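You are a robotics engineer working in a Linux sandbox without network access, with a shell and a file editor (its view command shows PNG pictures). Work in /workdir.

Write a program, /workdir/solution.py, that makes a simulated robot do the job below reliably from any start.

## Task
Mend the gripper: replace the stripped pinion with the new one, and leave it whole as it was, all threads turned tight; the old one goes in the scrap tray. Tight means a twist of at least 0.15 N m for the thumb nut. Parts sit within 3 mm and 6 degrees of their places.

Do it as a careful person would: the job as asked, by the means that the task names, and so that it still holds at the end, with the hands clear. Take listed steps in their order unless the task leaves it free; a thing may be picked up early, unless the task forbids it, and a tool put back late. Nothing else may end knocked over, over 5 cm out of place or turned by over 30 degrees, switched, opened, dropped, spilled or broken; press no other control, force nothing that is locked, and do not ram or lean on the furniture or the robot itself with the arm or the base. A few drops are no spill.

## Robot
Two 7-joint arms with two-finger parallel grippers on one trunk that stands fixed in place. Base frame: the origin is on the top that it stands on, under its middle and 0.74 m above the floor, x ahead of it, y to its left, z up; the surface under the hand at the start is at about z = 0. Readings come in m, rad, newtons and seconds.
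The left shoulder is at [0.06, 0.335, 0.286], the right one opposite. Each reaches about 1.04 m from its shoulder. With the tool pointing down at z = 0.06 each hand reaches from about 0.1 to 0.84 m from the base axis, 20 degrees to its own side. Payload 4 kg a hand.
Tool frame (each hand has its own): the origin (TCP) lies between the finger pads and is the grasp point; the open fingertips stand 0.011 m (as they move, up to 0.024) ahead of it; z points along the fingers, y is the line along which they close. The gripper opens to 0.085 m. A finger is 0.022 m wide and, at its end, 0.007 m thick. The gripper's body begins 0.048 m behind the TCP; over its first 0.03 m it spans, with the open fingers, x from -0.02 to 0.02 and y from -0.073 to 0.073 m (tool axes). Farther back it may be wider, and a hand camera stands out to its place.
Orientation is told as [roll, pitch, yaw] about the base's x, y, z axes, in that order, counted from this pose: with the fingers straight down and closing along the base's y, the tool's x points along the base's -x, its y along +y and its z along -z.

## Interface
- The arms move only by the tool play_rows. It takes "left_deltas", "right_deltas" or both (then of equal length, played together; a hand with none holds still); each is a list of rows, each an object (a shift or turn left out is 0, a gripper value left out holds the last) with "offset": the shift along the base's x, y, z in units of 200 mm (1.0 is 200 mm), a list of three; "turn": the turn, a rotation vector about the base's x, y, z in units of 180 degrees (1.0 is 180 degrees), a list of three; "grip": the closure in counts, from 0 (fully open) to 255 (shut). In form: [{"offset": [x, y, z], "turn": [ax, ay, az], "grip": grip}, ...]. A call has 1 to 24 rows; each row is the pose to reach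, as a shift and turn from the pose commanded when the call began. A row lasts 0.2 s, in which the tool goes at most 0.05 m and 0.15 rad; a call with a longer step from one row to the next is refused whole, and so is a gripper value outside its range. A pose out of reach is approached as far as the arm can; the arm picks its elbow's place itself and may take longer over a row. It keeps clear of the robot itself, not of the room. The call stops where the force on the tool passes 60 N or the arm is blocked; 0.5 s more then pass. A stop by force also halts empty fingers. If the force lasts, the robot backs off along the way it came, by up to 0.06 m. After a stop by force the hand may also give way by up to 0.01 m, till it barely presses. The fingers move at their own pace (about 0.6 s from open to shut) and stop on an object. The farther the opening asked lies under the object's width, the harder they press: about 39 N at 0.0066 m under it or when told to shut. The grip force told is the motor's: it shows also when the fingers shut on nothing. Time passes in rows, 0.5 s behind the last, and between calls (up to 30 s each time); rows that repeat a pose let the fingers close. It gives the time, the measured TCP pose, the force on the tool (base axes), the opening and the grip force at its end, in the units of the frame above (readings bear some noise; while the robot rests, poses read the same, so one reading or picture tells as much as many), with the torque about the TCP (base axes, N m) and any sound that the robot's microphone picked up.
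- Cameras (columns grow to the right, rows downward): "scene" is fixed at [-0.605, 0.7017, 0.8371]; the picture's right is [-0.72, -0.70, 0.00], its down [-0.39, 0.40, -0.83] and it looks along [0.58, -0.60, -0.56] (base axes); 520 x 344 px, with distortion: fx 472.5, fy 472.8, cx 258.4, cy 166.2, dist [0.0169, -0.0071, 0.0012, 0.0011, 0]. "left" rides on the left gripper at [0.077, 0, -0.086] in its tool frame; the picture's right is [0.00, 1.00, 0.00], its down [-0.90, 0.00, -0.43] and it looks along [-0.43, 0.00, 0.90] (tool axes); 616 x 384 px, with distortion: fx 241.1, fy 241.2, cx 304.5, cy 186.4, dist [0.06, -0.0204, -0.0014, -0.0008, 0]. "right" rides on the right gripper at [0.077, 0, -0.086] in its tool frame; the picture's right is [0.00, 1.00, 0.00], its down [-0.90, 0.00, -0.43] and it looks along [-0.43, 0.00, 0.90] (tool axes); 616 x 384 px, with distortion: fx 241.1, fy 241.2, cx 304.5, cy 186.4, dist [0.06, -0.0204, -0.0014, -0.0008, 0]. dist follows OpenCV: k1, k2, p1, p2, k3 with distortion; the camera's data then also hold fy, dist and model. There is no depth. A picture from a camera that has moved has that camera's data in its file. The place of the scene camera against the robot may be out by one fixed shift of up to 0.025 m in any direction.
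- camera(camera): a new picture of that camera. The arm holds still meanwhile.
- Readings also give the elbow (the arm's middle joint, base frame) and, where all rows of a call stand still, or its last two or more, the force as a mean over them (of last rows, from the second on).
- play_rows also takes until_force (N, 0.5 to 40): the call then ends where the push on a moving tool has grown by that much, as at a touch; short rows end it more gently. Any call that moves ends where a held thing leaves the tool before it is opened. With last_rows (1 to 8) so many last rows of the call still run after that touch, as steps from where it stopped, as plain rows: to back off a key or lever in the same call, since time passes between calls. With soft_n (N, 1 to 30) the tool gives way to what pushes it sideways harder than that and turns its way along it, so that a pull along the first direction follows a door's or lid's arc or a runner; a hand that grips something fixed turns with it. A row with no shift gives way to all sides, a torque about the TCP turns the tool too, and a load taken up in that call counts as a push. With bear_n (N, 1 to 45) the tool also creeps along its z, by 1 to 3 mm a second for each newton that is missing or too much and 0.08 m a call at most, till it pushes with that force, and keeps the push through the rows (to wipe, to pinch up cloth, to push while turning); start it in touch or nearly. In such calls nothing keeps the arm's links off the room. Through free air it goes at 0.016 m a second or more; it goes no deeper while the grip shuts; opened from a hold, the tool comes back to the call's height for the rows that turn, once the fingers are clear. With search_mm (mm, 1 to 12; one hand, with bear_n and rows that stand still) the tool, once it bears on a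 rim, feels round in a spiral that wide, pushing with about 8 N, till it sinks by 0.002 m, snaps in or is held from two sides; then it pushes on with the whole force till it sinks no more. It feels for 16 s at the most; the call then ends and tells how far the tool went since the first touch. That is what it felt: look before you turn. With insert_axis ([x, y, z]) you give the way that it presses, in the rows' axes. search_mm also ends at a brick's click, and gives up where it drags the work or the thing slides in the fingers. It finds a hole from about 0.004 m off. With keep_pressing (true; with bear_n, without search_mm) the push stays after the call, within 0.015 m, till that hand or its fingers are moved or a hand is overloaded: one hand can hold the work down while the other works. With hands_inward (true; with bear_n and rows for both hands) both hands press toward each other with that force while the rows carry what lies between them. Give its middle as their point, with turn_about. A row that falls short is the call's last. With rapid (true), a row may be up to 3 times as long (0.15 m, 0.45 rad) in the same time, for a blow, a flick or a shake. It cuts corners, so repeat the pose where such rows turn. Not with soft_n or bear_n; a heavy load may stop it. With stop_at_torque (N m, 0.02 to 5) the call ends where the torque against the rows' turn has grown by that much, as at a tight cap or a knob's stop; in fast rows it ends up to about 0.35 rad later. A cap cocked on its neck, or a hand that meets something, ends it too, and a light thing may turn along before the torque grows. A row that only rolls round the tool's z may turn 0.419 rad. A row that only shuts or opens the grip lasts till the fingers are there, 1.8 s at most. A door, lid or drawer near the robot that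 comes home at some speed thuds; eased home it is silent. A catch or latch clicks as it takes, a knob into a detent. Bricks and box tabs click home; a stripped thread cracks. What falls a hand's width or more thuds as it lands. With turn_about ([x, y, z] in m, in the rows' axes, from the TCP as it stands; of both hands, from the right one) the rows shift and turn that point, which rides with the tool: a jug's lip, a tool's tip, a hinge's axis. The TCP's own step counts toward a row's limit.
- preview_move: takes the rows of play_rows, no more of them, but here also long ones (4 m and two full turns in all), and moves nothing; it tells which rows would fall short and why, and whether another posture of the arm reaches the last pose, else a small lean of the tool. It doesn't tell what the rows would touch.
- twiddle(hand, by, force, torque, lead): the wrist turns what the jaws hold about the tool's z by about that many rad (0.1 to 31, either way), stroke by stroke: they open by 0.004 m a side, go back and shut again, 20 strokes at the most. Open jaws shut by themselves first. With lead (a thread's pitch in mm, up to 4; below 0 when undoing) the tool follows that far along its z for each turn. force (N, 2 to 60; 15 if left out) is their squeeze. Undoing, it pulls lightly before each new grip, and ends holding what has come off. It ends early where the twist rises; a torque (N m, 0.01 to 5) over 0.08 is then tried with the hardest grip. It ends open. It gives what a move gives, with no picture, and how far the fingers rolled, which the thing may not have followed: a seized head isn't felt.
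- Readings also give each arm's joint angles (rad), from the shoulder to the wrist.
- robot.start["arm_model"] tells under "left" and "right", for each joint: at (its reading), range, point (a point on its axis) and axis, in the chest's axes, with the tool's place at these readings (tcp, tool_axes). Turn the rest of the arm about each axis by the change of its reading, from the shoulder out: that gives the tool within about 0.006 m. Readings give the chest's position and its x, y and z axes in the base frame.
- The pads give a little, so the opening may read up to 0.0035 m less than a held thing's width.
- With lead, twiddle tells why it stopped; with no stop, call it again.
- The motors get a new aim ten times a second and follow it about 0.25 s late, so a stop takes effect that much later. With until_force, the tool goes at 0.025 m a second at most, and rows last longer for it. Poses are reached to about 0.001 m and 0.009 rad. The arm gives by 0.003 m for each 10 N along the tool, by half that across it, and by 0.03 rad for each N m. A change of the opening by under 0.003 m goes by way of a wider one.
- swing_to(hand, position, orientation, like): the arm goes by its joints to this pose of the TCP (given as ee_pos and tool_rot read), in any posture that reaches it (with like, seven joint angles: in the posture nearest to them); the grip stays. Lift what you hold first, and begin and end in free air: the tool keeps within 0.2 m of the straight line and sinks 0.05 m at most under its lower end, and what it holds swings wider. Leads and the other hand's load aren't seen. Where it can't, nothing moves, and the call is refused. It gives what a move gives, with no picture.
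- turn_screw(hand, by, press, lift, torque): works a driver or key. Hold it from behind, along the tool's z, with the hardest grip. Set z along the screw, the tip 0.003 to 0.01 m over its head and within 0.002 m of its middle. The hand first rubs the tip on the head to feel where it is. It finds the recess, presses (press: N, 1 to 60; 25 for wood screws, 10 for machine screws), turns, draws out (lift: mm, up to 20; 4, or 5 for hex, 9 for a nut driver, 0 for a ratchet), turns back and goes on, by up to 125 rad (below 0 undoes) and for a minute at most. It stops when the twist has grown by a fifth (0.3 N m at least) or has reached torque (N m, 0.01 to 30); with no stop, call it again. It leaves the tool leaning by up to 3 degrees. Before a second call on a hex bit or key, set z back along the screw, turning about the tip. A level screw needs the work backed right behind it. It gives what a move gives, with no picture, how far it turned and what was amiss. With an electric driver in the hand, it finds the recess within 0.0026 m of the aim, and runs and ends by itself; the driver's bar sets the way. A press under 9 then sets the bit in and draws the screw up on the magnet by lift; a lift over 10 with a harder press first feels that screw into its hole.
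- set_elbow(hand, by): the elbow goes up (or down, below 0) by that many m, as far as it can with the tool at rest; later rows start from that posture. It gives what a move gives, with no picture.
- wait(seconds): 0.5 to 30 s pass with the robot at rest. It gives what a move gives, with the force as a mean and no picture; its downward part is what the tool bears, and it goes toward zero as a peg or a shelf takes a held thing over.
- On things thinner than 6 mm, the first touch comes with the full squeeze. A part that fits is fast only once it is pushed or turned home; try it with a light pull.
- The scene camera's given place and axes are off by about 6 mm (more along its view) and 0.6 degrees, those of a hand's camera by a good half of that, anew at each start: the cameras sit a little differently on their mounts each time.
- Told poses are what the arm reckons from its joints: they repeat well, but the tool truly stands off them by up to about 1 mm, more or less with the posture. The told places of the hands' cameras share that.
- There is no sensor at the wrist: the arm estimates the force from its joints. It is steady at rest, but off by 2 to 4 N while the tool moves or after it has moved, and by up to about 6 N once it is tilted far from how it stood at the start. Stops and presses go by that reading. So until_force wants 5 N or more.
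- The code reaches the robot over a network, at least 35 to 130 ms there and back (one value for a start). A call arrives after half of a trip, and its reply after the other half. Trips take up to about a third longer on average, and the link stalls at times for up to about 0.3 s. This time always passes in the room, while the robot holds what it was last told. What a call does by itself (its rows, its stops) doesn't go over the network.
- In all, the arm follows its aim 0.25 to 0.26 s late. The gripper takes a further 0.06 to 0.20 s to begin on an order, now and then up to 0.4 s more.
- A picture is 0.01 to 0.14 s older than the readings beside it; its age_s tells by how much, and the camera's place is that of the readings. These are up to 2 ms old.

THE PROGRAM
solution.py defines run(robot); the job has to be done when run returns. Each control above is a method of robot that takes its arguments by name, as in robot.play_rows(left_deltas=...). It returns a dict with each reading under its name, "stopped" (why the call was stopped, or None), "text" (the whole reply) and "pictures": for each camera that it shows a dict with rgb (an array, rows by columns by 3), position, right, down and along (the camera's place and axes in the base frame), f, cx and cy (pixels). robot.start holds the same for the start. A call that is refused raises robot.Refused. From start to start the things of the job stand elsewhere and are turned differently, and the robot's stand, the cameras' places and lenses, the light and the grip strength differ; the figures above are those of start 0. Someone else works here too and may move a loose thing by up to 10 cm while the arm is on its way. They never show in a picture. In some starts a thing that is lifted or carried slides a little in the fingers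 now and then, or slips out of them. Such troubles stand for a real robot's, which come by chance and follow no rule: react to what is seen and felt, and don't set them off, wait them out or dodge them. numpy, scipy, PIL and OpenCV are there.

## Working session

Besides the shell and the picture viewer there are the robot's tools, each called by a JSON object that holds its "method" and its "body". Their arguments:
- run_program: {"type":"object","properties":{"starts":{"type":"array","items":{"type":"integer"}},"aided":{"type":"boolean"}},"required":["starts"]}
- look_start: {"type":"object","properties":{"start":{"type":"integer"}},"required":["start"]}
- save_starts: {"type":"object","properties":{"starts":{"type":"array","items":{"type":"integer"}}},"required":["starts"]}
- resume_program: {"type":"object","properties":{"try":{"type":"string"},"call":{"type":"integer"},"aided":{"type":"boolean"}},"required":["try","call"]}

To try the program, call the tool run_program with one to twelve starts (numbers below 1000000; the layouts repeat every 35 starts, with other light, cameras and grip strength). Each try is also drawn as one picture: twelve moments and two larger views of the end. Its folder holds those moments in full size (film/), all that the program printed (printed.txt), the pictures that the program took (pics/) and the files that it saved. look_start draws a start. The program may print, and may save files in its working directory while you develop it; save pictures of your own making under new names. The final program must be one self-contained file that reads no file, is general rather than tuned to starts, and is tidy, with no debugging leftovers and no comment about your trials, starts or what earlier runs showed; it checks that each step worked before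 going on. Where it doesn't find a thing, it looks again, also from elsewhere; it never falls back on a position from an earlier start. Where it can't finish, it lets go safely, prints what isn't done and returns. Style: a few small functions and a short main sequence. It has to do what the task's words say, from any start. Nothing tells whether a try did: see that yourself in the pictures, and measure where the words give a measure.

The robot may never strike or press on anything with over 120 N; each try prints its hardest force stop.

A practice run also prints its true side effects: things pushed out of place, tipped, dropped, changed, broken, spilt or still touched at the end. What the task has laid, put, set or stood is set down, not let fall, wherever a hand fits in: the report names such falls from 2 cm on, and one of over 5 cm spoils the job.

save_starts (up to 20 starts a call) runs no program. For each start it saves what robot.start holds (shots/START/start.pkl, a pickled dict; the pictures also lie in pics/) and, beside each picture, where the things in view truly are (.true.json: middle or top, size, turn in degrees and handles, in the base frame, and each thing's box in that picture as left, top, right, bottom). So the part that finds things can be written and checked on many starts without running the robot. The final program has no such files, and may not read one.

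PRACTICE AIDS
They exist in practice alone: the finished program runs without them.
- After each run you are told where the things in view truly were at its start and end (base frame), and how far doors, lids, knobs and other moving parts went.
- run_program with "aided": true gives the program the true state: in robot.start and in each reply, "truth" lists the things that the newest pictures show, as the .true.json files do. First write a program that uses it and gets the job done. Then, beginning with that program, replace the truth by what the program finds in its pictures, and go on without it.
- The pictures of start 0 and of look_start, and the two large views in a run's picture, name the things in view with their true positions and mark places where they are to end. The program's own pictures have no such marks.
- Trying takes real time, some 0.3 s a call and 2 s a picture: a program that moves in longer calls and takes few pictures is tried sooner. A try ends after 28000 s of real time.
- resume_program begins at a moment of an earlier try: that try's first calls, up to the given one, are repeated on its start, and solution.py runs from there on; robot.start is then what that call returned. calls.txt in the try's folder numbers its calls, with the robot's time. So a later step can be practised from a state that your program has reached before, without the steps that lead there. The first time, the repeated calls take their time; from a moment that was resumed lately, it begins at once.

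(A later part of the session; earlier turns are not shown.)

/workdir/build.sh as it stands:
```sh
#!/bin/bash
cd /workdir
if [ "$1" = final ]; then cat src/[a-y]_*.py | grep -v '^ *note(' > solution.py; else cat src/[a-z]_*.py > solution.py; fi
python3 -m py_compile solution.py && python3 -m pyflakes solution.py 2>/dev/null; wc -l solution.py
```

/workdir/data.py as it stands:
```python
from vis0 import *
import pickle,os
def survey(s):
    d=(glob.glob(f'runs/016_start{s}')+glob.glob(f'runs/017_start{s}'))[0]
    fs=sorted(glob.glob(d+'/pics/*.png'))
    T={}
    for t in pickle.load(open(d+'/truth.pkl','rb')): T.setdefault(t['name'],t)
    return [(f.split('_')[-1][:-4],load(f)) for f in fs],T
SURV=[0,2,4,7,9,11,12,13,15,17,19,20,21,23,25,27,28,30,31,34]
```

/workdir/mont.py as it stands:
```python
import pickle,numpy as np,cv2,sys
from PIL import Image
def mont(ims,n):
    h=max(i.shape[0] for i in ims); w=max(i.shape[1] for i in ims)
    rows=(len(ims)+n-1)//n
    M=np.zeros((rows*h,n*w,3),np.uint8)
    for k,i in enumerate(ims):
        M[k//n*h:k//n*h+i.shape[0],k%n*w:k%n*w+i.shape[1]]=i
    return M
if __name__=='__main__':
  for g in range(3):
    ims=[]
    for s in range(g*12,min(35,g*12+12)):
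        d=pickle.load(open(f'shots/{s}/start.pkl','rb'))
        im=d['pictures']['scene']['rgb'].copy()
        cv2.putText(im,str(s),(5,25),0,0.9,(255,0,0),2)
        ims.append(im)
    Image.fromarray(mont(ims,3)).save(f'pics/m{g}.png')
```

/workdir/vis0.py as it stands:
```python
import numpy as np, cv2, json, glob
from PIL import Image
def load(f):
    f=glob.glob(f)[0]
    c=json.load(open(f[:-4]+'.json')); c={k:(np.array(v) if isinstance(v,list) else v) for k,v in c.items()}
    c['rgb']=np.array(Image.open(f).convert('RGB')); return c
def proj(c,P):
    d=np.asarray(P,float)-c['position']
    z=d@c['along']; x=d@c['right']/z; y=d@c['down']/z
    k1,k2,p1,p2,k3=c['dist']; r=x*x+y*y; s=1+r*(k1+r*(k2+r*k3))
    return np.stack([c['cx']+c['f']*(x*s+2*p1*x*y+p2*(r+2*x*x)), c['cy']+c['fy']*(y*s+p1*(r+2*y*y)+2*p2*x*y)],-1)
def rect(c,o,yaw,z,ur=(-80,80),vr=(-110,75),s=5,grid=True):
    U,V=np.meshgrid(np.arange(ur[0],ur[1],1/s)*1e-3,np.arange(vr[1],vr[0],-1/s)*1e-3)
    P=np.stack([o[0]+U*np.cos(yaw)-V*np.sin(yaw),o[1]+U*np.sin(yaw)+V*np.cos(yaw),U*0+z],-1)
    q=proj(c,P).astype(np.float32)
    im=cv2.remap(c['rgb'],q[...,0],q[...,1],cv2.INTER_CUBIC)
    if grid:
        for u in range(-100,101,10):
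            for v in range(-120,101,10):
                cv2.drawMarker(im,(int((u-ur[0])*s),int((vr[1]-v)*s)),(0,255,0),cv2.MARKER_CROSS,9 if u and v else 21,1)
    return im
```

{"method": "run_program", "body": {"starts": [1074,1075,1076,1077,1078,1079,1080,1081,1082,1083,1084,1085], "aided": false}}

```text
start 1074: the program ran to its end; ended at 1805 s after 969 calls; force stops 0; side effects: none; picture: runs/063_start1074/film.png
truly, at the start (base frame, m): gripper body middle [0.18, -0.16, 0.025], turned -173.0 degrees; short rack finger middle [0.153, -0.102, 0.025], turned -173.0 degrees; long rack finger middle [0.194, -0.117, 0.025], turned -173.0 degrees; new pinion middle [0.267, -0.339, 0.012], turned 111.0 degrees; window cover middle [0.179, -0.154, 0.036], turned -173.0 degrees; thumb nut middle [0.206, -0.151, 0.047], turned -173.0 degrees; thumb nut middle [0.152, -0.157, 0.047], turned -173.0 degrees; scrap tray top [0.147, 0.039, 0.004], turned -83.0 degrees; leaflet middle [0.428, -0.055, 0.133], turned -107.0 degrees; hex key set middle [0.504, -0.69, 0.014], turned 115.0 degrees; scrap tray middle [0.147, 0.039, 0.015], turned -83.0 degrees
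truly, at the end (base frame, m): gripper body middle [0.182, -0.16, 0.025], turned -173.0 degrees; short rack finger middle [0.155, -0.103, 0.025], turned -173.0 degrees; long rack finger middle [0.196, -0.117, 0.025], turned -173.0 degrees; new pinion middle [0.181, -0.154, 0.032], turned 67.0 degrees; window cover middle [0.181, -0.154, 0.035], turned -173.0 degrees; thumb nut middle [0.208, -0.151, 0.047], turned -76.0 degrees; thumb nut middle [0.154, -0.157, 0.047], turned 176.0 degrees; stripped pinion middle [0.146, 0.039, 0.016], turned -30.0 degrees; scrap tray top [0.147, 0.039, 0.004], turned -83.0 degrees; leaflet middle [0.428, -0.055, 0.133], turned -107.0 degrees; scrap tray middle [0.147, 0.039, 0.015], turned -83.0 degrees
Setback: the fingers missed the new pinion
Setback: the new pinion could not be made out
The gripper is mended.

start 1075: the program ran to its end; ended at 1100 s after 607 calls; force stops 0; side effects: none; picture: runs/063_start1075/film.png
truly, at the start (base frame, m): gripper body middle [0.175, 0.077, 0.025], turned -109.0 degrees; short rack finger middle [0.111, 0.078, 0.025], turned -109.0 degrees; long rack finger middle [0.142, 0.109, 0.025], turned -109.0 degrees; new pinion middle [-0.097, 0.12, 0.012], turned -90.0 degrees; window cover middle [0.169, 0.079, 0.036], turned -109.0 degrees; thumb nut middle [0.178, 0.104, 0.047], turned -109.0 degrees; thumb nut middle [0.16, 0.053, 0.047], turned -109.0 degrees; stripped pinion middle [0.169, 0.079, 0.032], turned -109.0 degrees; scrap tray top [0.39, 0.416, 0.004], turned -159.0 degrees; leaflet middle [0.459, 0.022, 0.133], turned -141.0 degrees; scrap tray middle [0.39, 0.416, 0.015], turned -159.0 degrees
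truly, at the end (base frame, m): gripper body middle [0.174, 0.078, 0.025], turned -109.0 degrees; short rack finger middle [0.11, 0.08, 0.025], turned -109.0 degrees; long rack finger middle [0.141, 0.11, 0.025], turned -109.0 degrees; new pinion middle [0.167, 0.081, 0.032], turned -79.0 degrees; window cover middle [0.167, 0.081, 0.035], turned -109.0 degrees; thumb nut middle [0.176, 0.106, 0.047], turned 173.0 degrees; thumb nut middle [0.159, 0.055, 0.047], turned 152.0 degrees; stripped pinion middle [0.39, 0.416, 0.016], turned 150.0 degrees; scrap tray top [0.39, 0.416, 0.004], turned -159.0 degrees; leaflet middle [0.459, 0.022, 0.133], turned -141.0 degrees
The gripper is mended.

start 1076: the program ran to its end; ended at 1284 s after 691 calls; force stops 0; side effects: none; picture: runs/063_start1076/film.png
truly, at the start (base frame, m): gripper body middle [0.172, -0.189, 0.025], turned -102.0 degrees; short rack finger middle [0.109, -0.195, 0.025], turned -102.0 degrees; long rack finger middle [0.136, -0.161, 0.025], turned -102.0 degrees; new pinion middle [0.227, -0.35, 0.012], turned 89.0 degrees; window cover middle [0.166, -0.188, 0.036], turned -102.0 degrees; thumb nut middle [0.172, -0.161, 0.047], turned -102.0 degrees; thumb nut middle [0.161, -0.214, 0.047], turned -102.0 degrees; stripped pinion middle [0.166, -0.188, 0.032], turned -102.0 degrees; scrap tray top [0.193, 0.205, 0.004], turned -114.0 degrees; leaflet middle [0.414, -0.191, 0.133], turned -75.0 degrees; hex key set middle [0.504, -0.64, 0.014], turned 115.0 degrees; scrap tray middle [0.193, 0.205, 0.015], turned -114.0 degrees
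truly, at the end (base frame, m): gripper body middle [0.175, -0.189, 0.025], turned -104.0 degrees; short rack finger middle [0.112, -0.191, 0.025], turned -105.0 degrees; long rack finger middle [0.14, -0.16, 0.025], turned -104.0 degrees; new pinion middle [0.169, -0.187, 0.032], turned 43.0 degrees; window cover middle [0.169, -0.187, 0.035], turned -104.0 degrees; thumb nut middle [0.175, -0.161, 0.047], turned -170.0 degrees; thumb nut middle [0.162, -0.214, 0.047], turned 88.0 degrees; stripped pinion middle [0.193, 0.205, 0.016], turned -2.0 degrees; scrap tray top [0.193, 0.205, 0.004], turned -114.0 degrees; leaflet middle [0.414, -0.191, 0.133], turned -75.0 degrees
The gripper is mended.

start 1077: the program ran to its end; ended at 1111 s after 613 calls; force stops 0; side effects: none; picture: runs/063_start1077/film.png
truly, at the start (base frame, m): gripper body middle [0.181, 0.122, 0.025], turned 150.0 degrees; short rack finger middle [0.194, 0.184, 0.025], turned 150.0 degrees; long rack finger middle [0.219, 0.148, 0.025], turned 150.0 degrees; new pinion middle [-0.042, 0.31, 0.012], turned -3.0 degrees; window cover middle [0.184, 0.127, 0.036], turned 150.0 degrees; thumb nut middle [0.208, 0.114, 0.047], turned 150.0 degrees; thumb nut middle [0.161, 0.141, 0.047], turned 150.0 degrees; stripped pinion middle [0.184, 0.127, 0.032], turned 150.0 degrees; scrap tray top [0.206, -0.074, 0.004], turned 101.0 degrees; scrap tray middle [0.206, -0.074, 0.015], turned 101.0 degrees
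truly, at the end (base frame, m): gripper body middle [0.179, 0.122, 0.025], turned 149.0 degrees; short rack finger middle [0.194, 0.183, 0.025], turned 149.0 degrees; long rack finger middle [0.217, 0.147, 0.025], turned 149.0 degrees; new pinion middle [0.182, 0.127, 0.032], turned 118.0 degrees; window cover middle [0.182, 0.127, 0.035], turned 149.0 degrees; thumb nut middle [0.206, 0.114, 0.047], turned 121.0 degrees; thumb nut middle [0.159, 0.141, 0.047], turned 16.0 degrees; stripped pinion middle [0.204, -0.074, 0.016], turned 30.0 degrees; scrap tray top [0.206, -0.074, 0.004], turned 101.0 degrees; scrap tray middle [0.206, -0.074, 0.015], turned 101.0 degrees
The gripper is mended.

start 1078: the program ran to its end; ended at 1123 s after 633 calls; force stops 0; side effects: none; picture: runs/063_start1078/film.png
truly, at the start (base frame, m): gripper body middle [0.16, 0.021, 0.025], turned 119.0 degrees; short rack finger middle [0.204, 0.068, 0.025], turned 119.0 degrees; long rack finger middle [0.206, 0.024, 0.025], turned 119.0 degrees; new pinion middle [0.191, 0.253, 0.012], turned -174.0 degrees; window cover middle [0.166, 0.024, 0.036], turned 119.0 degrees; thumb nut middle [0.179, 0.001, 0.047], turned 119.0 degrees; thumb nut middle [0.153, 0.048, 0.047], turned 119.0 degrees; stripped pinion middle [0.166, 0.024, 0.032], turned 119.0 degrees; scrap tray top [0.036, -0.162, 0.004], turned 100.0 degrees
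truly, at the end (base frame, m): gripper body middle [0.158, 0.022, 0.025], turned 120.0 degrees; short rack finger middle [0.202, 0.068, 0.025], turned 119.0 degrees; long rack finger middle [0.204, 0.026, 0.025], turned 120.0 degrees; new pinion middle [0.164, 0.025, 0.032], turned -152.0 degrees; window cover middle [0.164, 0.025, 0.035], turned 120.0 degrees; thumb nut middle [0.177, 0.002, 0.047], turned 21.0 degrees; thumb nut middle [0.151, 0.049, 0.047], turned -34.0 degrees; stripped pinion middle [0.037, -0.162, 0.016], turned -30.0 degrees; scrap tray top [0.036, -0.162, 0.004], turned 100.0 degrees; scrap tray middle [0.036, -0.162, 0.015], turned 100.0 degrees
The gripper is mended.

start 1079: the program ran to its end; ended at 1296 s after 716 calls; force stops 0; side effects: none; picture: runs/063_start1079/film.png
truly, at the start (base frame, m): gripper body middle [0.198, -0.018, 0.025], turned -70.0 degrees; short rack finger middle [0.148, -0.057, 0.025], turned -70.0 degrees; long rack finger middle [0.152, -0.014, 0.025], turned -70.0 degrees; new pinion middle [0.233, -0.221, 0.012], turned 55.0 degrees; window cover middle [0.192, -0.02, 0.036], turned -70.0 degrees; thumb nut middle [0.183, 0.005, 0.047], turned -70.0 degrees; thumb nut middle [0.201, -0.045, 0.047], turned -70.0 degrees; stripped pinion middle [0.192, -0.02, 0.032], turned -70.0 degrees; scrap tray top [0.057, 0.183, 0.004], turned -124.0 degrees; leaflet middle [0.444, -0.035, 0.133], turned -95.0 degrees; calculator middle [0.484, 0.45, 0.01], turned -98.0 degrees
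truly, at the end (base frame, m): gripper body middle [0.198, -0.018, 0.025], turned -71.0 degrees; short rack finger middle [0.147, -0.057, 0.025], turned -71.0 degrees; long rack finger middle [0.153, -0.015, 0.025], turned -70.0 degrees; new pinion middle [0.192, -0.021, 0.032], turned 49.0 degrees; window cover middle [0.191, -0.021, 0.035], turned -71.0 degrees; thumb nut middle [0.183, 0.005, 0.047], turned 162.0 degrees; thumb nut middle [0.201, -0.046, 0.047], turned -140.0 degrees; stripped pinion middle [0.058, 0.182, 0.016], turned 150.0 degrees; scrap tray top [0.057, 0.183, 0.004], turned -124.0 degrees; leaflet middle [0.444, -0.035, 0.133], turned -95.0 degrees; scrap tray middle [0.057, 0.183, 0.015], turned -124.0 degrees
Setback: the cover slipped out of the fingers
Setback: the second thumb nut slipped out of the fingers
The gripper is mended.

start 1080: the program ran to its end; ended at 910 s after 560 calls; force stops 0; side effects: none; picture: runs/063_start1080/film.png
truly, at the start (base frame, m): gripper body middle [0.046, 0.155, 0.025], turned 107.0 degrees; short rack finger middle [0.099, 0.191, 0.025], turned 107.0 degrees; long rack finger middle [0.091, 0.148, 0.025], turned 107.0 degrees; new pinion middle [-0.091, 0.082, 0.012], turned -5.0 degrees; window cover middle [0.052, 0.157, 0.036], turned 107.0 degrees; thumb nut middle [0.06, 0.131, 0.047], turned 107.0 degrees; thumb nut middle [0.044, 0.183, 0.047], turned 107.0 degrees; stripped pinion middle [0.052, 0.157, 0.032], turned 107.0 degrees; scrap tray top [0.018, -0.143, 0.004], turned 111.0 degrees
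truly, at the end (base frame, m): gripper body middle [0.045, 0.154, 0.025], turned 110.0 degrees; short rack finger middle [0.096, 0.192, 0.025], turned 109.0 degrees; long rack finger middle [0.091, 0.15, 0.025], turned 109.0 degrees; new pinion middle [-0.051, 0.225, 0.019], turned 66.0 degrees; window cover middle [-0.117, 0.283, 0.005], turned 79.0 degrees; thumb nut middle [-0.084, 0.187, 0.007], turned -23.0 degrees; thumb nut middle [-0.036, 0.204, 0.007], turned -37.0 degrees; stripped pinion middle [0.018, -0.142, 0.016], turned 42.0 degrees; scrap tray top [0.018, -0.143, 0.004], turned 111.0 degrees; leaflet middle [-0.278, 0.053, 0.133], turned 107.0 degrees; scrap tray middle [0.018, -0.143, 0.015], turned 111.0 degrees
Setback: swing_to was refused: it found no way there; nothing moved
Setback: swing_to was refused: it found no way there; nothing moved
Setback: the left arm was stopped: left hand out of reach, approached as far as the arm can
Setback: the left arm was stopped: left hand out of reach, approached as far as the arm can
Setback: the left arm was stopped: left hand out of reach, approached as far as the arm can
Setback: the left arm was stopped: left hand out of reach, approached as far as the arm can
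Setback: the left arm was stopped: left hand out of reach, approached as far as the arm can
Setback: the left arm was stopped: left hand out of reach, approached as far as the arm can
Setback: the left arm was stopped: left hand out of reach, approached as far as the arm can
Not done: fit the new pinion; put the cover back; screw the first thumb nut tight; screw the second thumb nut tight; leave the gripper facing as it did; look at the work

start 1081: the program ran to its end; ended at 1129 s after 631 calls; force stops 0; side effects: none; picture: runs/063_start1081/film.png
truly, at the start (base frame, m): gripper body middle [0.221, 0.114, 0.025], turned 51.0 degrees; short rack finger middle [0.28, 0.091, 0.025], turned 51.0 degrees; long rack finger middle [0.241, 0.072, 0.025], turned 51.0 degrees; new pinion middle [0.012, 0.096, 0.012], turned 165.0 degrees; window cover middle [0.226, 0.109, 0.036], turned 51.0 degrees; thumb nut middle [0.209, 0.088, 0.047], turned 51.0 degrees; thumb nut middle [0.243, 0.131, 0.047], turned 51.0 degrees; stripped pinion middle [0.226, 0.109, 0.032], turned 51.0 degrees; scrap tray top [0.131, -0.108, 0.004], turned 108.0 degrees; scrap tray middle [0.131, -0.108, 0.015], turned 108.0 degrees
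truly, at the end (base frame, m): gripper body middle [0.222, 0.116, 0.025], turned 56.0 degrees; short rack finger middle [0.283, 0.099, 0.025], turned 57.0 degrees; long rack finger middle [0.245, 0.078, 0.025], turned 56.0 degrees; new pinion middle [0.227, 0.113, 0.032], turned -4.0 degrees; window cover middle [0.227, 0.113, 0.035], turned 56.0 degrees; thumb nut middle [0.212, 0.09, 0.047], turned 10.0 degrees; thumb nut middle [0.242, 0.135, 0.047], turned -32.0 degrees; stripped pinion middle [0.131, -0.108, 0.016], turned 1.0 degrees; scrap tray top [0.131, -0.108, 0.004], turned 108.0 degrees; scrap tray middle [0.131, -0.108, 0.015], turned 108.0 degrees
The gripper is mended.

start 1082: the program ran to its end; ended at 1063 s after 599 calls; force stops 0; side effects: none; picture: runs/063_start1082/film.png
truly, at the start (base frame, m): gripper body middle [0.344, 0.335, 0.025], turned -119.0 degrees; short rack finger middle [0.282, 0.347, 0.025], turned -119.0 degrees; long rack finger middle [0.317, 0.372, 0.025], turned -119.0 degrees; new pinion middle [0.267, 0.208, 0.012], turned 157.0 degrees; window cover middle [0.339, 0.338, 0.036], turned -119.0 degrees; thumb nut middle [0.352, 0.362, 0.047], turned -119.0 degrees; thumb nut middle [0.326, 0.315, 0.047], turned -119.0 degrees; stripped pinion middle [0.339, 0.338, 0.032], turned -119.0 degrees; scrap tray top [0.451, 0.549, 0.004], turned -129.0 degrees; leaflet middle [0.565, 0.184, 0.133], turned -141.0 degrees; scrap tray middle [0.451, 0.549, 0.015], turned -129.0 degrees
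truly, at the end (base frame, m): gripper body middle [0.346, 0.331, 0.025], turned -118.0 degrees; short rack finger middle [0.284, 0.344, 0.025], turned -119.0 degrees; long rack finger middle [0.319, 0.368, 0.025], turned -119.0 degrees; new pinion middle [0.34, 0.334, 0.032], turned -59.0 degrees; window cover middle [0.34, 0.334, 0.035], turned -118.0 degrees; thumb nut middle [0.353, 0.358, 0.047], turned 102.0 degrees; thumb nut middle [0.327, 0.311, 0.047], turned 13.0 degrees; stripped pinion middle [0.452, 0.549, 0.016], turned 179.0 degrees; scrap tray top [0.451, 0.549, 0.004], turned -129.0 degrees; leaflet middle [0.565, 0.184, 0.133], turned -141.0 degrees; hex key set middle [0.186, -0.314, 0.014], turned 70.0 degrees
The gripper is mended.

start 1083: the program ran to its end; ended at 1125 s after 646 calls; force stops 0; side effects: none; picture: runs/063_start1083/film.png
truly, at the start (base frame, m): gripper body middle [0.316, 0.343, 0.025], turned -138.0 degrees; short rack finger middle [0.261, 0.376, 0.025], turned -138.0 degrees; long rack finger middle [0.303, 0.387, 0.025], turned -138.0 degrees; new pinion middle [0.26, 0.207, 0.012], turned -33.0 degrees; window cover middle [0.312, 0.348, 0.036], turned -138.0 degrees; thumb nut middle [0.332, 0.366, 0.047], turned -138.0 degrees; thumb nut middle [0.292, 0.33, 0.047], turned -138.0 degrees; stripped pinion middle [0.312, 0.348, 0.032], turned -138.0 degrees; scrap tray top [0.465, 0.576, 0.004], turned -105.0 degrees; leaflet middle [0.574, 0.134, 0.133], turned -142.0 degrees; scrap tray middle [0.465, 0.576, 0.015], turned -105.0 degrees
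truly, at the end (base frame, m): gripper body middle [0.318, 0.344, 0.025], turned -139.0 degrees; short rack finger middle [0.264, 0.377, 0.025], turned -139.0 degrees; long rack finger middle [0.305, 0.388, 0.025], turned -139.0 degrees; new pinion middle [0.314, 0.349, 0.032], turned 41.0 degrees; window cover middle [0.313, 0.349, 0.035], turned -139.0 degrees; thumb nut middle [0.334, 0.367, 0.047], turned 43.0 degrees; thumb nut middle [0.293, 0.331, 0.047], turned 48.0 degrees; stripped pinion middle [0.465, 0.577, 0.016], turned -150.0 degrees; scrap tray top [0.465, 0.576, 0.004], turned -105.0 degrees; leaflet middle [0.574, 0.134, 0.133], turned -142.0 degrees; hex key set middle [0.186, -0.314, 0.014], turned 70.0 degrees
Setback: the second thumb nut has slid in the fingers
The gripper is mended.

start 1084: the program ran to its end; ended at 1153 s after 657 calls; force stops 0; side effects: none; picture: runs/063_start1084/film.png
truly, at the start (base frame, m): gripper body middle [0.187, -0.068, 0.025], turned -148.0 degrees; short rack finger middle [0.138, -0.027, 0.025], turned -148.0 degrees; long rack finger middle [0.182, -0.022, 0.025], turned -148.0 degrees; new pinion middle [0.047, -0.097, 0.012], turned -168.0 degrees; window cover middle [0.184, -0.062, 0.036], turned -148.0 degrees; thumb nut middle [0.207, -0.048, 0.047], turned -148.0 degrees; thumb nut middle [0.161, -0.077, 0.047], turned -148.0 degrees; stripped pinion middle [0.184, -0.062, 0.032], turned -148.0 degrees; scrap tray top [0.124, 0.147, 0.004], turned -67.0 degrees; leaflet middle [0.459, 0.091, 0.133], turned -87.0 degrees; hex key set middle [0.504, -0.54, 0.014], turned 115.0 degrees; scrap tray middle [0.124, 0.147, 0.015], turned -67.0 degrees
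truly, at the end (base frame, m): gripper body middle [0.188, -0.068, 0.025], turned -149.0 degrees; short rack finger middle [0.14, -0.026, 0.025], turned -149.0 degrees; long rack finger middle [0.183, -0.022, 0.025], turned -149.0 degrees; new pinion middle [0.185, -0.062, 0.032], turned -89.0 degrees; window cover middle [0.185, -0.063, 0.035], turned -149.0 degrees; thumb nut middle [0.208, -0.048, 0.047], turned -134.0 degrees; thumb nut middle [0.161, -0.076, 0.047], turned -165.0 degrees; stripped pinion middle [0.124, 0.148, 0.016], turned 119.0 degrees; scrap tray top [0.124, 0.147, 0.004], turned -67.0 degrees; leaflet middle [0.459, 0.091, 0.133], turned -87.0 degrees; scrap tray middle [0.124, 0.147, 0.015], turned -67.0 degrees
Setback: something is in the way of the cover
The gripper is mended.

start 1085: the program ran to its end; ended at 1191 s after 685 calls; force stops 0; side effects: none; picture: runs/063_start1085/film.png
truly, at the start (base frame, m): gripper body middle [0.207, -0.061, 0.025], turned -78.0 degrees; short rack finger middle [0.151, -0.093, 0.025], turned -78.0 degrees; long rack finger middle [0.162, -0.05, 0.025], turned -78.0 degrees; new pinion middle [0.154, -0.287, 0.012], turned 72.0 degrees; window cover middle [0.2, -0.062, 0.036], turned -78.0 degrees; thumb nut middle [0.195, -0.036, 0.047], turned -78.0 degrees; thumb nut middle [0.206, -0.089, 0.047], turned -78.0 degrees; stripped pinion middle [0.2, -0.062, 0.032], turned -78.0 degrees; scrap tray top [0.02, 0.184, 0.004], turned -87.0 degrees; leaflet middle [0.46, -0.137, 0.133], turned -84.0 degrees; calculator middle [0.483, 0.45, 0.01], turned -98.0 degrees
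truly, at the end (base frame, m): gripper body middle [0.208, -0.063, 0.025], turned -79.0 degrees; short rack finger middle [0.152, -0.094, 0.025], turned -79.0 degrees; long rack finger middle [0.163, -0.052, 0.025], turned -79.0 degrees; new pinion middle [0.201, -0.064, 0.032], turned 41.0 degrees; window cover middle [0.202, -0.064, 0.035], turned -79.0 degrees; thumb nut middle [0.196, -0.038, 0.047], turned -156.0 degrees; thumb nut middle [0.206, -0.091, 0.047], turned -168.0 degrees; stripped pinion middle [0.02, 0.183, 0.016], turned -150.0 degrees; scrap tray top [0.02, 0.184, 0.004], turned -87.0 degrees; leaflet middle [0.46, -0.137, 0.133], turned -84.0 degrees
Setback: the cover slipped out of the fingers
Setback: something is in the way of the old pinion
The gripper is mended.
```

View /workdir/runs/063_start1080/film.png

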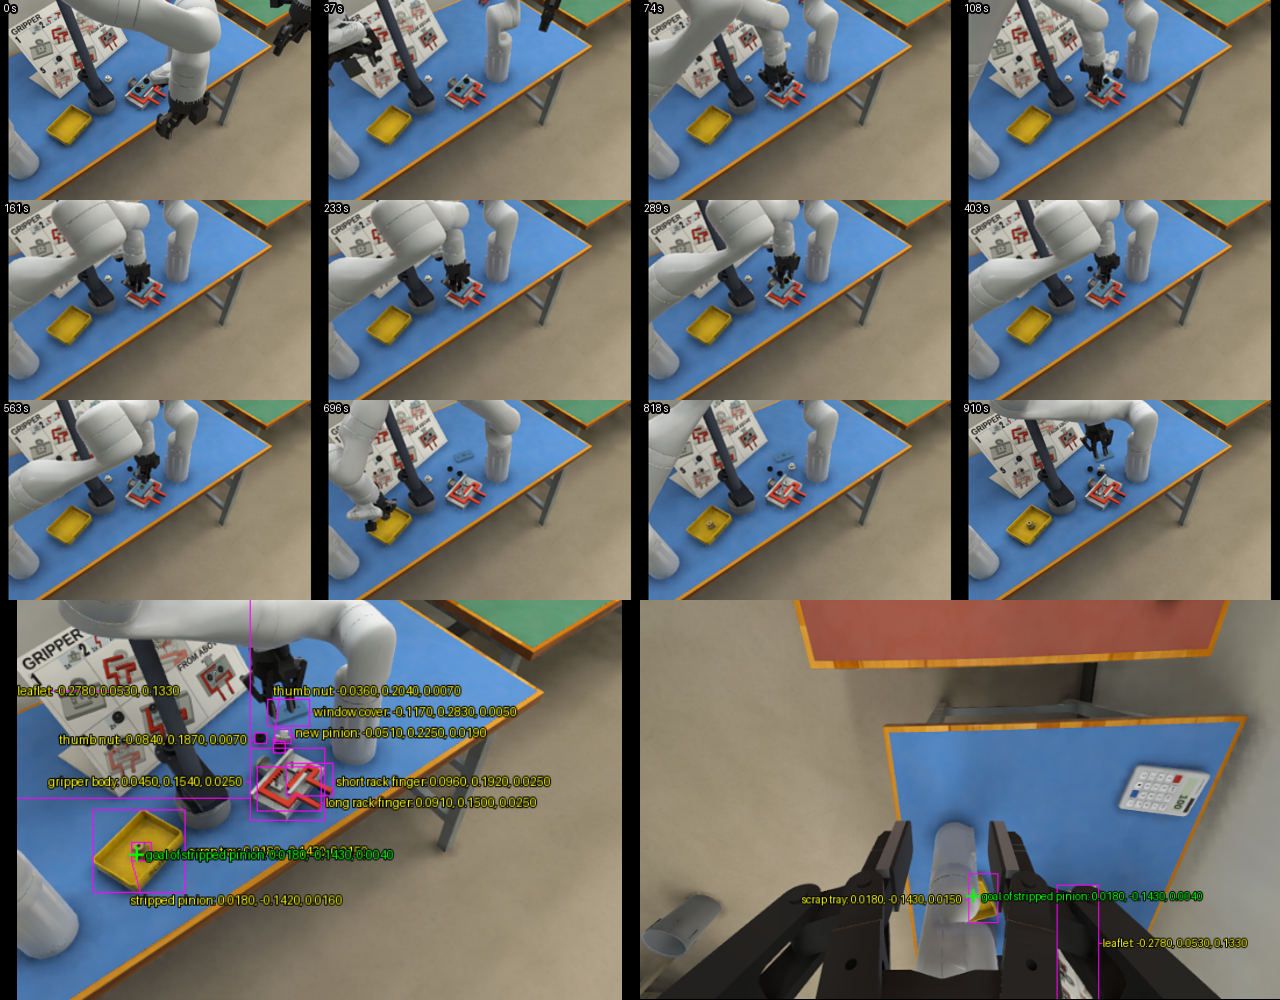

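```bash
cd /workdir; ls runs/063_start1080 runs/063_start1080/pics | head -80; wc -l runs/063_start1080/calls.txt; tail -130 runs/063_start1080/calls.txt | cut -c1-220
```

```text
runs/063_start1080:
calls.txt
film
film.png
pics
printed.txt
solution.py

runs/063_start1080/pics:
000_left.json
000_left.png
000_right.json
000_right.png
000_scene.json
000_scene.png
001_right.json
001_right.png
002_left.json
002_left.png
003_scene.json
003_scene.png
008_right.json
008_right.png
011_left.json
011_left.png
013_right.json
013_right.png
016_left.json
016_left.png
017_scene.json
017_scene.png
027_right.json
027_right.png
031_right.json
031_right.png
051_right.json
051_right.png
054_right.json
054_right.png
059_right.json
059_right.png
159_right.json
159_right.png
170_right.json
170_right.png
174_right.json
174_right.png
191_right.json
191_right.png
195_right.json
195_right.png
199_right.json
199_right.png
357_right.json
357_right.png
367_right.json
367_right.png
371_right.json
371_right.png
385_right.json
385_right.png
389_right.json
389_right.png
410_left.json
410_left.png
412_left.json
412_left.png
420_left.json
420_left.png
427_left.json
427_left.png
436_right.json
436_right.png
440_right.json
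440_right.png
443_right.json
443_right.png
480_right.json
480_right.png
485_right.json
552 runs/063_start1080/calls.txt
423 765.8 s swing_to
424 768.8 s swing_to
425 768.8 s preview_move
426 771.0 s play_rows
427 771.0 s camera
428 775.9 s play_rows
429 775.9 s preview_move
430 779.1 s play_rows
431 779.1 s camera
432 780.3 s play_rows
433 780.4 s camera
434 781.6 s play_rows
435 783.5 s play_rows
436 784.5 s play_rows
437 785.9 s play_rows
438 785.9 s preview_move
439 786.7 s play_rows
440 787.6 s play_rows
441 790.0 s play_rows
442 790.9 s play_rows
443 792.1 s play_rows
444 796.8 s play_rows
445 796.9 s preview_move
446 797.7 s play_rows
447 797.7 s camera
448 799.0 s play_rows
449 799.1 s camera
450 800.3 s play_rows
451 802.3 s play_rows
452 803.4 s play_rows
453 804.9 s play_rows
454 805.0 s preview_move
455 805.7 s play_rows
456 806.5 s play_rows
457 808.9 s play_rows
458 810.4 s play_rows
459 811.5 s play_rows
460 812.5 s play_rows
461 812.6 s preview_move
462 812.7 s preview_move
463 812.8 s preview_move
464 812.9 s preview_move
465 812.9 s preview_move
466 813.0 s preview_move
467 813.0 s preview_move
468 814.0 s play_rows
469 814.1 s preview_move
470 814.1 s preview_move
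471 814.2 s preview_move
472 814.3 s preview_move
473 814.4 s preview_move
474 814.5 s preview_move
475 818.0 s play_rows
476 819.0 s play_rows
477 819.8 s play_rows
478 820.7 s play_rows
479 828.7 s swing_to
480 831.4 s swing_to
481 834.1 s swing_to
482 837.0 s swing_to
483 837.1 s preview_move
484 839.1 s play_rows
485 839.1 s camera
486 845.3 s play_rows
487 848.2 s swing_to
488 851.0 s swing_to
489 853.9 s swing_to
490 854.9 s play_rows
491 863.2 s swing_to
492 863.3 s preview_move
493 865.6 s play_rows
494 865.6 s camera
495 866.9 s play_rows
496 866.9 s camera
497 868.1 s play_rows
498 870.1 s play_rows
499 871.2 s play_rows
500 872.6 s play_rows
501 876.4 s play_rows
502 877.1 s play_rows
503 878.7 s preview_move
504 878.8 s preview_move
505 878.9 s preview_move
506 879.0 s preview_move
507 879.1 s preview_move
508 879.2 s preview_move
509 880.3 s play_rows
510 881.0 s play_rows
511 883.7 s preview_move
512 884.0 s preview_move
513 884.2 s preview_move
514 884.4 s preview_move
515 884.5 s preview_move
516 884.6 s preview_move
517 885.7 s play_rows
518 886.5 s play_rows
519 888.3 s preview_move
520 888.4 s preview_move
521 888.5 s preview_move
522 888.6 s preview_move
523 888.8 s preview_move
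524 888.9 s preview_move
525 889.9 s play_rows
526 890.7 s play_rows
527 892.3 s preview_move
528 892.4 s preview_move
529 892.5 s preview_move
530 892.6 s preview_move
531 892.7 s preview_move
532 892.8 s preview_move
533 893.8 s play_rows
534 894.5 s play_rows
535 896.4 s preview_move
536 896.4 s preview_move
537 896.6 s preview_move
538 896.6 s preview_move
539 896.8 s preview_move
540 896.9 s preview_move
541 897.9 s play_rows
542 898.6 s play_rows
543 900.2 s preview_move
544 900.3 s preview_move
545 900.4 s preview_move
546 900.6 s preview_move
547 900.7 s preview_move
548 900.8 s preview_move
549 901.8 s play_rows
550 906.4 s play_rows
551 909.0 s play_rows
552 910.0 s play_rows
```

```bash
cd /workdir && ./build.sh; cat pre.py | head -40; ls x*.py
```

```text
1922 solution.py
import glob
exec(''.join(open(f).read() for f in sorted(glob.glob('/workdir/src/[a-y]_*.py'))))
import pickle,time,json
from PIL import Image
from mont import mont
from vis0 import load
np.set_printoptions(precision=2,suppress=True,linewidth=220)
def rot(rpy): return Rotation.from_euler('xyz', rpy).as_matrix() @ TOOL_DOWN
def draw(v,rgb,pts,box=None,s=3,gamma=.7):
    im=cv2.resize((255*(rgb/255.)**gamma).astype(np.uint8),None,fx=s,fy=s,interpolation=cv2.INTER_CUBIC)
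    for p in v.pixels(pts): cv2.circle(im,tuple(((p+.5)*s-.5).round().astype(int)),1,(0,255,0),-1)
    if box is not None:
        x0,y0,x1,y1=[max(0,int(b*s)) for b in box]; im=im[y0:y1,x0:x1]
    return im
from scipy.ndimage import map_coordinates
def offsets(v,img,P,N,rng=3.0):
    """sub-pixel edge positions: returns (pixel found, pixel normal, strength); tangent taken from N's perpendicular is supplied by caller"""
    q=v.pixels(P); n=N
    t=np.arange(-rng,rng+.01,.1)
    S=q[:,None]+t[None,:,None]*n[:,None]
    g=cv2.GaussianBlur(img,(0,0),.7)
    val=map_coordinates(g,[S[...,1],S[...,0]],order=3,mode='nearest')
    d=-np.gradient(val,.1,axis=1); k=d.argmax(1)
    return q+t[k][:,None]*n,d.max(1)*((k>0)&(k<len(t)-1))
from data import survey,SURV
NOM=Pose(np.array([.0768,0,-.0862]),np.column_stack([Y,unit(np.array([-.9025,0,-.4307])),unit(np.array([-.4307,0,.9025]))]))
def calibrated(s):
    L,T=survey(s); V=[]
    for h in ('left','right'):
        vs=[View(p) for n,p in L if n==h]
        m=View([p for n,p in L if n==h][0]); m.rgb=np.mean([v.rgb for v in vs],0); m.camera=NOM
        P,q=fit([m], [('dark',pads(.0852))],upright((0,0,0)),(.009,.009,.012,0,0,0),(3,1.5))
        P,q=fit([m], [('dark',pads(.0852))],P,(.001,.001,.001,0,0,.015),(1.4,.8))
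        for v in vs:
            v.camera=v.told@NOM.inverse()@P.inverse()@NOM
            v.open[(np.arange(384)[:,None]>225)&(np.abs(np.arange(616)-305)>45)]=0; v.open[355:]=0
        V+=vs
    return V+[View(p,.01) for n,p in L if n=='scene'],T
def tpose(t): return upright([*(t.get('centre') or t.get('top'))[:2],0],np.radians(t['yaw']))
def saved_room(s):
x1.py
x10.py
x11.py
x12.py
x13.py
x2.py
x3.py
x4.py
x5.py
x6.py
x7.py
x8.py
x9.py
```

{"method": "run_program", "body": {"starts": [1080,1074], "aided": true}}

```text
start 1080: the program ran to its end; ended at 1433 s after 819 calls; force stops 0; side effects: none; picture: runs/064_start1080/film.png
truly, at the start (base frame, m): gripper body middle [0.046, 0.155, 0.025], turned 107.0 degrees; short rack finger middle [0.099, 0.191, 0.025], turned 107.0 degrees; long rack finger middle [0.091, 0.148, 0.025], turned 107.0 degrees; new pinion middle [-0.091, 0.082, 0.012], turned -5.0 degrees; window cover middle [0.052, 0.157, 0.036], turned 107.0 degrees; thumb nut middle [0.06, 0.131, 0.047], turned 107.0 degrees; thumb nut middle [0.044, 0.183, 0.047], turned 107.0 degrees; stripped pinion middle [0.052, 0.157, 0.032], turned 107.0 degrees; scrap tray top [0.018, -0.143, 0.004], turned 111.0 degrees
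truly, at the end (base frame, m): gripper body middle [0.046, 0.155, 0.025], turned 107.0 degrees; short rack finger middle [0.099, 0.19, 0.025], turned 106.0 degrees; long rack finger middle [0.091, 0.148, 0.025], turned 107.0 degrees; new pinion middle [0.052, 0.156, 0.032], turned 107.0 degrees; window cover middle [0.052, 0.156, 0.035], turned 107.0 degrees; thumb nut middle [0.06, 0.131, 0.047], turned 49.0 degrees; thumb nut middle [0.044, 0.182, 0.047], turned -31.0 degrees; stripped pinion middle [0.018, -0.142, 0.016], turned 60.0 degrees; scrap tray top [0.018, -0.143, 0.004], turned 111.0 degrees
Setback: the fingers missed the second thumb nut
Setback: swing_to was refused: it found no way there; nothing moved
The gripper is mended.
t 1433.3 cpu 51

start 1074: the program ran to its end; ended at 1129 s after 636 calls; force stops 0; side effects: none; picture: runs/064_start1074/film.png
truly, at the start (base frame, m): gripper body middle [0.18, -0.16, 0.025], turned -173.0 degrees; short rack finger middle [0.153, -0.102, 0.025], turned -173.0 degrees; long rack finger middle [0.194, -0.117, 0.025], turned -173.0 degrees; new pinion middle [0.267, -0.339, 0.012], turned 111.0 degrees; window cover middle [0.179, -0.154, 0.036], turned -173.0 degrees; thumb nut middle [0.206, -0.151, 0.047], turned -173.0 degrees; thumb nut middle [0.152, -0.157, 0.047], turned -173.0 degrees; scrap tray top [0.147, 0.039, 0.004], turned -83.0 degrees; leaflet middle [0.428, -0.055, 0.133], turned -107.0 degrees; hex key set middle [0.504, -0.69, 0.014], turned 115.0 degrees; scrap tray middle [0.147, 0.039, 0.015], turned -83.0 degrees
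truly, at the end (base frame, m): gripper body middle [0.182, -0.161, 0.025], turned -173.0 degrees; short rack finger middle [0.155, -0.103, 0.025], turned -173.0 degrees; long rack finger middle [0.196, -0.118, 0.025], turned -173.0 degrees; new pinion middle [0.181, -0.154, 0.032], turned 7.0 degrees; window cover middle [0.182, -0.154, 0.035], turned -173.0 degrees; thumb nut middle [0.208, -0.151, 0.047], turned 19.0 degrees; thumb nut middle [0.155, -0.158, 0.047], turned -179.0 degrees; stripped pinion middle [0.146, 0.039, 0.016], turned -30.0 degrees; scrap tray top [0.147, 0.039, 0.004], turned -83.0 degrees; leaflet middle [0.428, -0.055, 0.133], turned -107.0 degrees; scrap tray middle [0.147, 0.039, 0.015], turned -83.0 degrees
Setback: something is in the way of the cover
The gripper is mended.
t 1129.2 cpu 35
```

```bash
cd /workdir; grep -n "====" runs/064_start1080/log.txt; awk '/==== fit the new/,/==== put the cover/' runs/064_start1080/log.txt | grep -v " pic " | cut -c1-190 | head -120
```

```text
1:==== look over the table t=0 cpu=0 fitter=None
16:==== take off the first thumb nut t=23.6 cpu=11 fitter=right
138:==== take off the second thumb nut t=272.3 cpu=15 fitter=right
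321:==== take off the cover t=622.5 cpu=18 fitter=right
337:==== put the old pinion in the scrap tray t=641.8 cpu=20 fitter=right
379:==== fit the new pinion t=707.0 cpu=28 fitter=right
426:==== put the cover back t=772.3 cpu=35 fitter=right
449:==== screw the first thumb nut tight t=791.7 cpu=37 fitter=right
579:==== screw the second thumb nut tight t=1016.7 cpu=39 fitter=right
593:==== SETBACK the fingers missed the second thumb nut t=1026.7 cpu=41 fitter=right
621:==== SETBACK swing_to was refused: it found no way there; nothing moved t=1054.2 cpu=42 fitter=right
829:==== leave the gripper facing as it did t=1427.6 cpu=51 fitter=right
833:==== look at the work t=1429.8 cpu=51 fitter=right
==== fit the new pinion t=707.0 cpu=28 fitter=right
  #380 t709.6 play_ l  p[0.1131, -0.15, 0.3706] r[0.002, 0.0, 2.616] w0.03 g0 F[0.6, 0.8, 0.1] Mz-0.26 q [-0.   1.6 -0.9] e0.67 
  #381 t713.0 swing l  p[0.4379, 0.1581, 0.3984] r[0.009, -0.003, -2.96] w0.03 g0 F[-0.6, 0.8, -0.4] Mz-0.1 q [-0.   1.6 -0.6] e0.69 
  #382 t716.4 swing l  p[0.3514, 0.5269, 0.4148] r[0.005, 0.0, -2.245] w0.03 g0 F[0.4, 0.9, -0.8] Mz0.02 q [-0.   1.6 -0.3] e0.71 
  #383 t719.7 swing l  p[0.0516, 0.6149, 0.4197] r[0.0, -0.004, -1.541] w0.03 g0 F[0.5, 1.5, 0.2] Mz-0.07 q [ 0.   1.6 -0. ] e0.71 
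  #384 t722.9 swing r  p[0.3477, -0.5296, 0.4051] r[0.082, -0.051, 2.726] w0.03 g0 F[-0.7, -1.1, 0.0] Mz-0.1 q [0.1 1.6 0.1] e0.70 
  #385 t725.7 swing r  p[0.4358, -0.1727, 0.3842] r[0.073, -0.064, -2.396] w0.03 g0 F[-0.9, -0.4, -1.3] Mz-0.05 q [0.2 1.6 0.1] e0.69 
  #386 t728.6 swing r  p[0.1424, 0.1244, 0.3699] r[0.0, -0.005, -1.257] w0.03 g0 F[0.3, -0.9, -1.1] Mz-0.15 q [0.4 1.6 0.2] e0.66 
  #388 t730.6 play_ r  p[0.062, 0.1239, 0.1144] r[-0.002, 0.0, -1.259] w0.03 g0 F[0.4, -0.6, -1.5] Mz0.02 q [ 0.5  0.9 -0.2] e0.61 
     spot gripper [0.0522 0.1558 0.    ] -> [0.052  0.1556 0.    ] 107.8
  #390 t735.8 play_ r  p[0.0627, 0.1245, 0.1152] r[0.0, 0.002, -1.259] w0.0402 g0 F[0.9, -0.3, -1.6] Mz-0.04 q [ 0.5  0.9 -0.2] e0.61 
  #392 t737.5 play_ r  p[-0.0941, 0.1263, 0.1086] r[0.002, -0.501, -1.571] w0.0402 g0 F[0.8, -0.2, -2.8] Mz-0.15 q [ 0.3  1.6 -0.5] e0.50 
     spot new pinion [-0.094   0.0828  0.    ] -> [-0.0908  0.0821  0.    ] -4.0
  #394 t738.7 play_ r  p[-0.0897, 0.1088, 0.0773] r[0.002, -0.503, -1.644] w0.0402 g0 F[1.1, 0.4, -3.0] Mz-0.19 q [ 0.3  1.5 -0.6] e0.50 
     spot new pinion [-0.0908  0.0821  0.    ] -> [-0.0907  0.0821  0.    ] -4.6
  #396 t740.0 play_ r  p[-0.0883, 0.1014, 0.0638] r[0.004, -0.503, -1.653] w0.0402 g0 F[0.2, -0.2, -2.0] Mz-0.22 q [ 0.3  1.4 -0.6] e0.50 
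  #397 t741.8 play_ r {'until_force': 6} p[-0.0899, 0.0876, 0.0373] r[0.004, -0.503, -1.653] w0.0402 g0 F[0.7, 0.0, -3.2] Mz-0.18 q [ 0.3  1.3 -0.6] e0.49 
  #398 t742.9 play_ r  p[-0.0899, 0.088, 0.0387] r[-0.007, -0.497, -1.648] w0.0179 g30 F[2.0, 1.5, 0.1] Mz-0.24 q [ 0.3  1.3 -0.6] e0.49 
  #399 t744.1 play_ r  p[-0.0903, 0.0879, 0.0975] r[-0.007, -0.497, -1.648] w0.0179 g31 F[1.9, -0.6, -2.8] Mz-0.24 q [ 0.2  1.4 -0.6] e0.52 
  #401 t746.7 play_ r  p[-0.136, 0.1431, 0.097] r[0.0, -0.499, -0.738] w0.0179 g31 F[0.2, -0.5, -1.8] Mz-0.03 q [ 0.7  1.8 -0. ] e0.46 
  #402 t747.5 play_ r  p[-0.1362, 0.1438, 0.0678] r[-0.002, -0.499, -0.731] w0.0179 g30 F[-0.7, 0.1, -2.9] Mz-0.07 q [ 0.7  1.7 -0. ] e0.44 
  #403 t749.9 play_ r {'until_force': 6} p[-0.1362, 0.1439, 0.038] r[-0.002, -0.499, -0.731] w0.0179 g31 F[-1.1, 0.8, -2.1] Mz-0.03 q [ 0.8  1.7 -0. ] e0.43 {'stopped': "stopped in row 9 (ri
  #404 t750.9 play_ r  p[-0.1362, 0.1438, 0.0379] r[-0.002, -0.499, -0.731] w0.03 g0 F[-1.0, 0.7, -2.7] Mz-0.03 q [ 0.8  1.7 -0. ] e0.43 
  #405 t752.7 play_ r  p[-0.1571, 0.1624, 0.091] r[-0.001, -0.497, -0.731] w0.03 g0 F[0.9, 0.4, -3.0] Mz-0.2 q [ 0.9  1.9 -0. ] e0.41 
  #406 t753.8 play_ r  p[-0.1573, 0.1625, 0.0911] r[-0.002, -0.499, -0.731] w0.0402 g0 F[1.5, 0.3, -2.5] Mz-0.24 q [ 0.9  1.9 -0. ] e0.41 
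  #408 t757.2 play_ r  p[-0.1313, 0.14, 0.1166] r[0.002, -0.004, -2.312] w0.0402 g0 F[0.6, 0.4, -0.5] Mz-0.12 q [ 0.7  1.1 -1.7] e0.57 
     spot new pinion [-0.132  0.14   0.   ] -> [-0.1308  0.1397  0.    ] -41.8
  #410 t758.4 play_ r  p[-0.1311, 0.1392, 0.0805] r[0.003, 0.002, -2.302] w0.0402 g0 F[0.3, -0.2, -0.6] Mz-0.05 q [ 0.7  1.  -1.7] e0.56 
     spot new pinion [-0.1308  0.1397  0.    ] -> [-0.1311  0.1394  0.    ] -41.8
  #412 t759.7 play_ r  p[-0.1316, 0.139, 0.0655] r[0.003, 0.004, -2.302] w0.0402 g0 F[0.8, 0.1, -0.2] Mz-0.1 q [ 0.7  1.  -1.7] e0.55 
  #413 t761.5 play_ r {'until_force': 6} p[-0.1311, 0.1394, 0.0356] r[0.003, 0.004, -2.302] w0.0402 g0 F[-0.6, -0.1, -0.6] Mz-0.11 q [ 0.8  0.9 -1.7] e0.54 
  #414 t762.6 play_ r  p[-0.131, 0.1395, 0.0353] r[0.002, 0.004, -2.302] w0.0179 g31 F[-0.5, 0.2, -0.2] Mz-0.11 q [ 0.8  0.9 -1.7] e0.54 
  #415 t764.0 play_ r  p[-0.1307, 0.139, 0.0963] r[-0.001, -0.003, -2.302] w0.0179 g31 F[-1.0, 0.4, -1.4] Mz-0.19 q [ 0.7  1.  -1.7] e0.56 
  #417 t766.4 play_ r  p[0.0514, 0.1558, 0.0952] r[-0.003, 0.003, -1.265] w0.0179 g31 F[-1.0, 0.4, -0.6] Mz-0.06 q [ 0.9  1.1 -0.4] e0.53 
     in hand [-0.2 -0.1 -0. ] 0.00
  #419 t767.5 play_ r  p[0.0516, 0.1557, 0.0774] r[-0.004, -0.002, -1.257] w0.0179 g31 F[0.0, 0.0, -1.2] Mz-0.07 q [ 0.9  1.1 -0.5] e0.53 
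  #420 t769.4 play_ r {'until_force': 6} p[0.0521, 0.1561, 0.0551] r[-0.004, -0.002, -1.259] w0.0179 g31 F[-0.2, -0.5, 0.8] Mz-0.04 q [ 1.   1.1 -0.5] e0.51 {'stopped': "stopped in row 6 (ri
     short -0.5
  #421 t770.1 play_ r  p[0.0521, 0.1562, 0.056] r[-0.004, -0.002, -1.259] w0.0179 g31 F[-0.3, 0.0, -0.7] Mz-0.04 q [ 1.   1.1 -0.5] e0.51 
  #422 t771.1 play_ r  p[0.0521, 0.1562, 0.056] r[-0.004, -0.002, -1.259] w0.0281 g0 F[-0.4, -0.1, -0.3] Mz-0.05 q [ 1.   1.1 -0.5] e0.51 
  #423 t772.3 play_ r  p[0.0522, 0.1555, 0.1103] r[-0.004, 0.0, -1.259] w0.0281 g0 F[0.3, -0.1, -1.5] Mz-0.04 q [ 0.9  1.2 -0.4] e0.54 
==== put the cover back t=772.3 cpu=35 fitter=right
```

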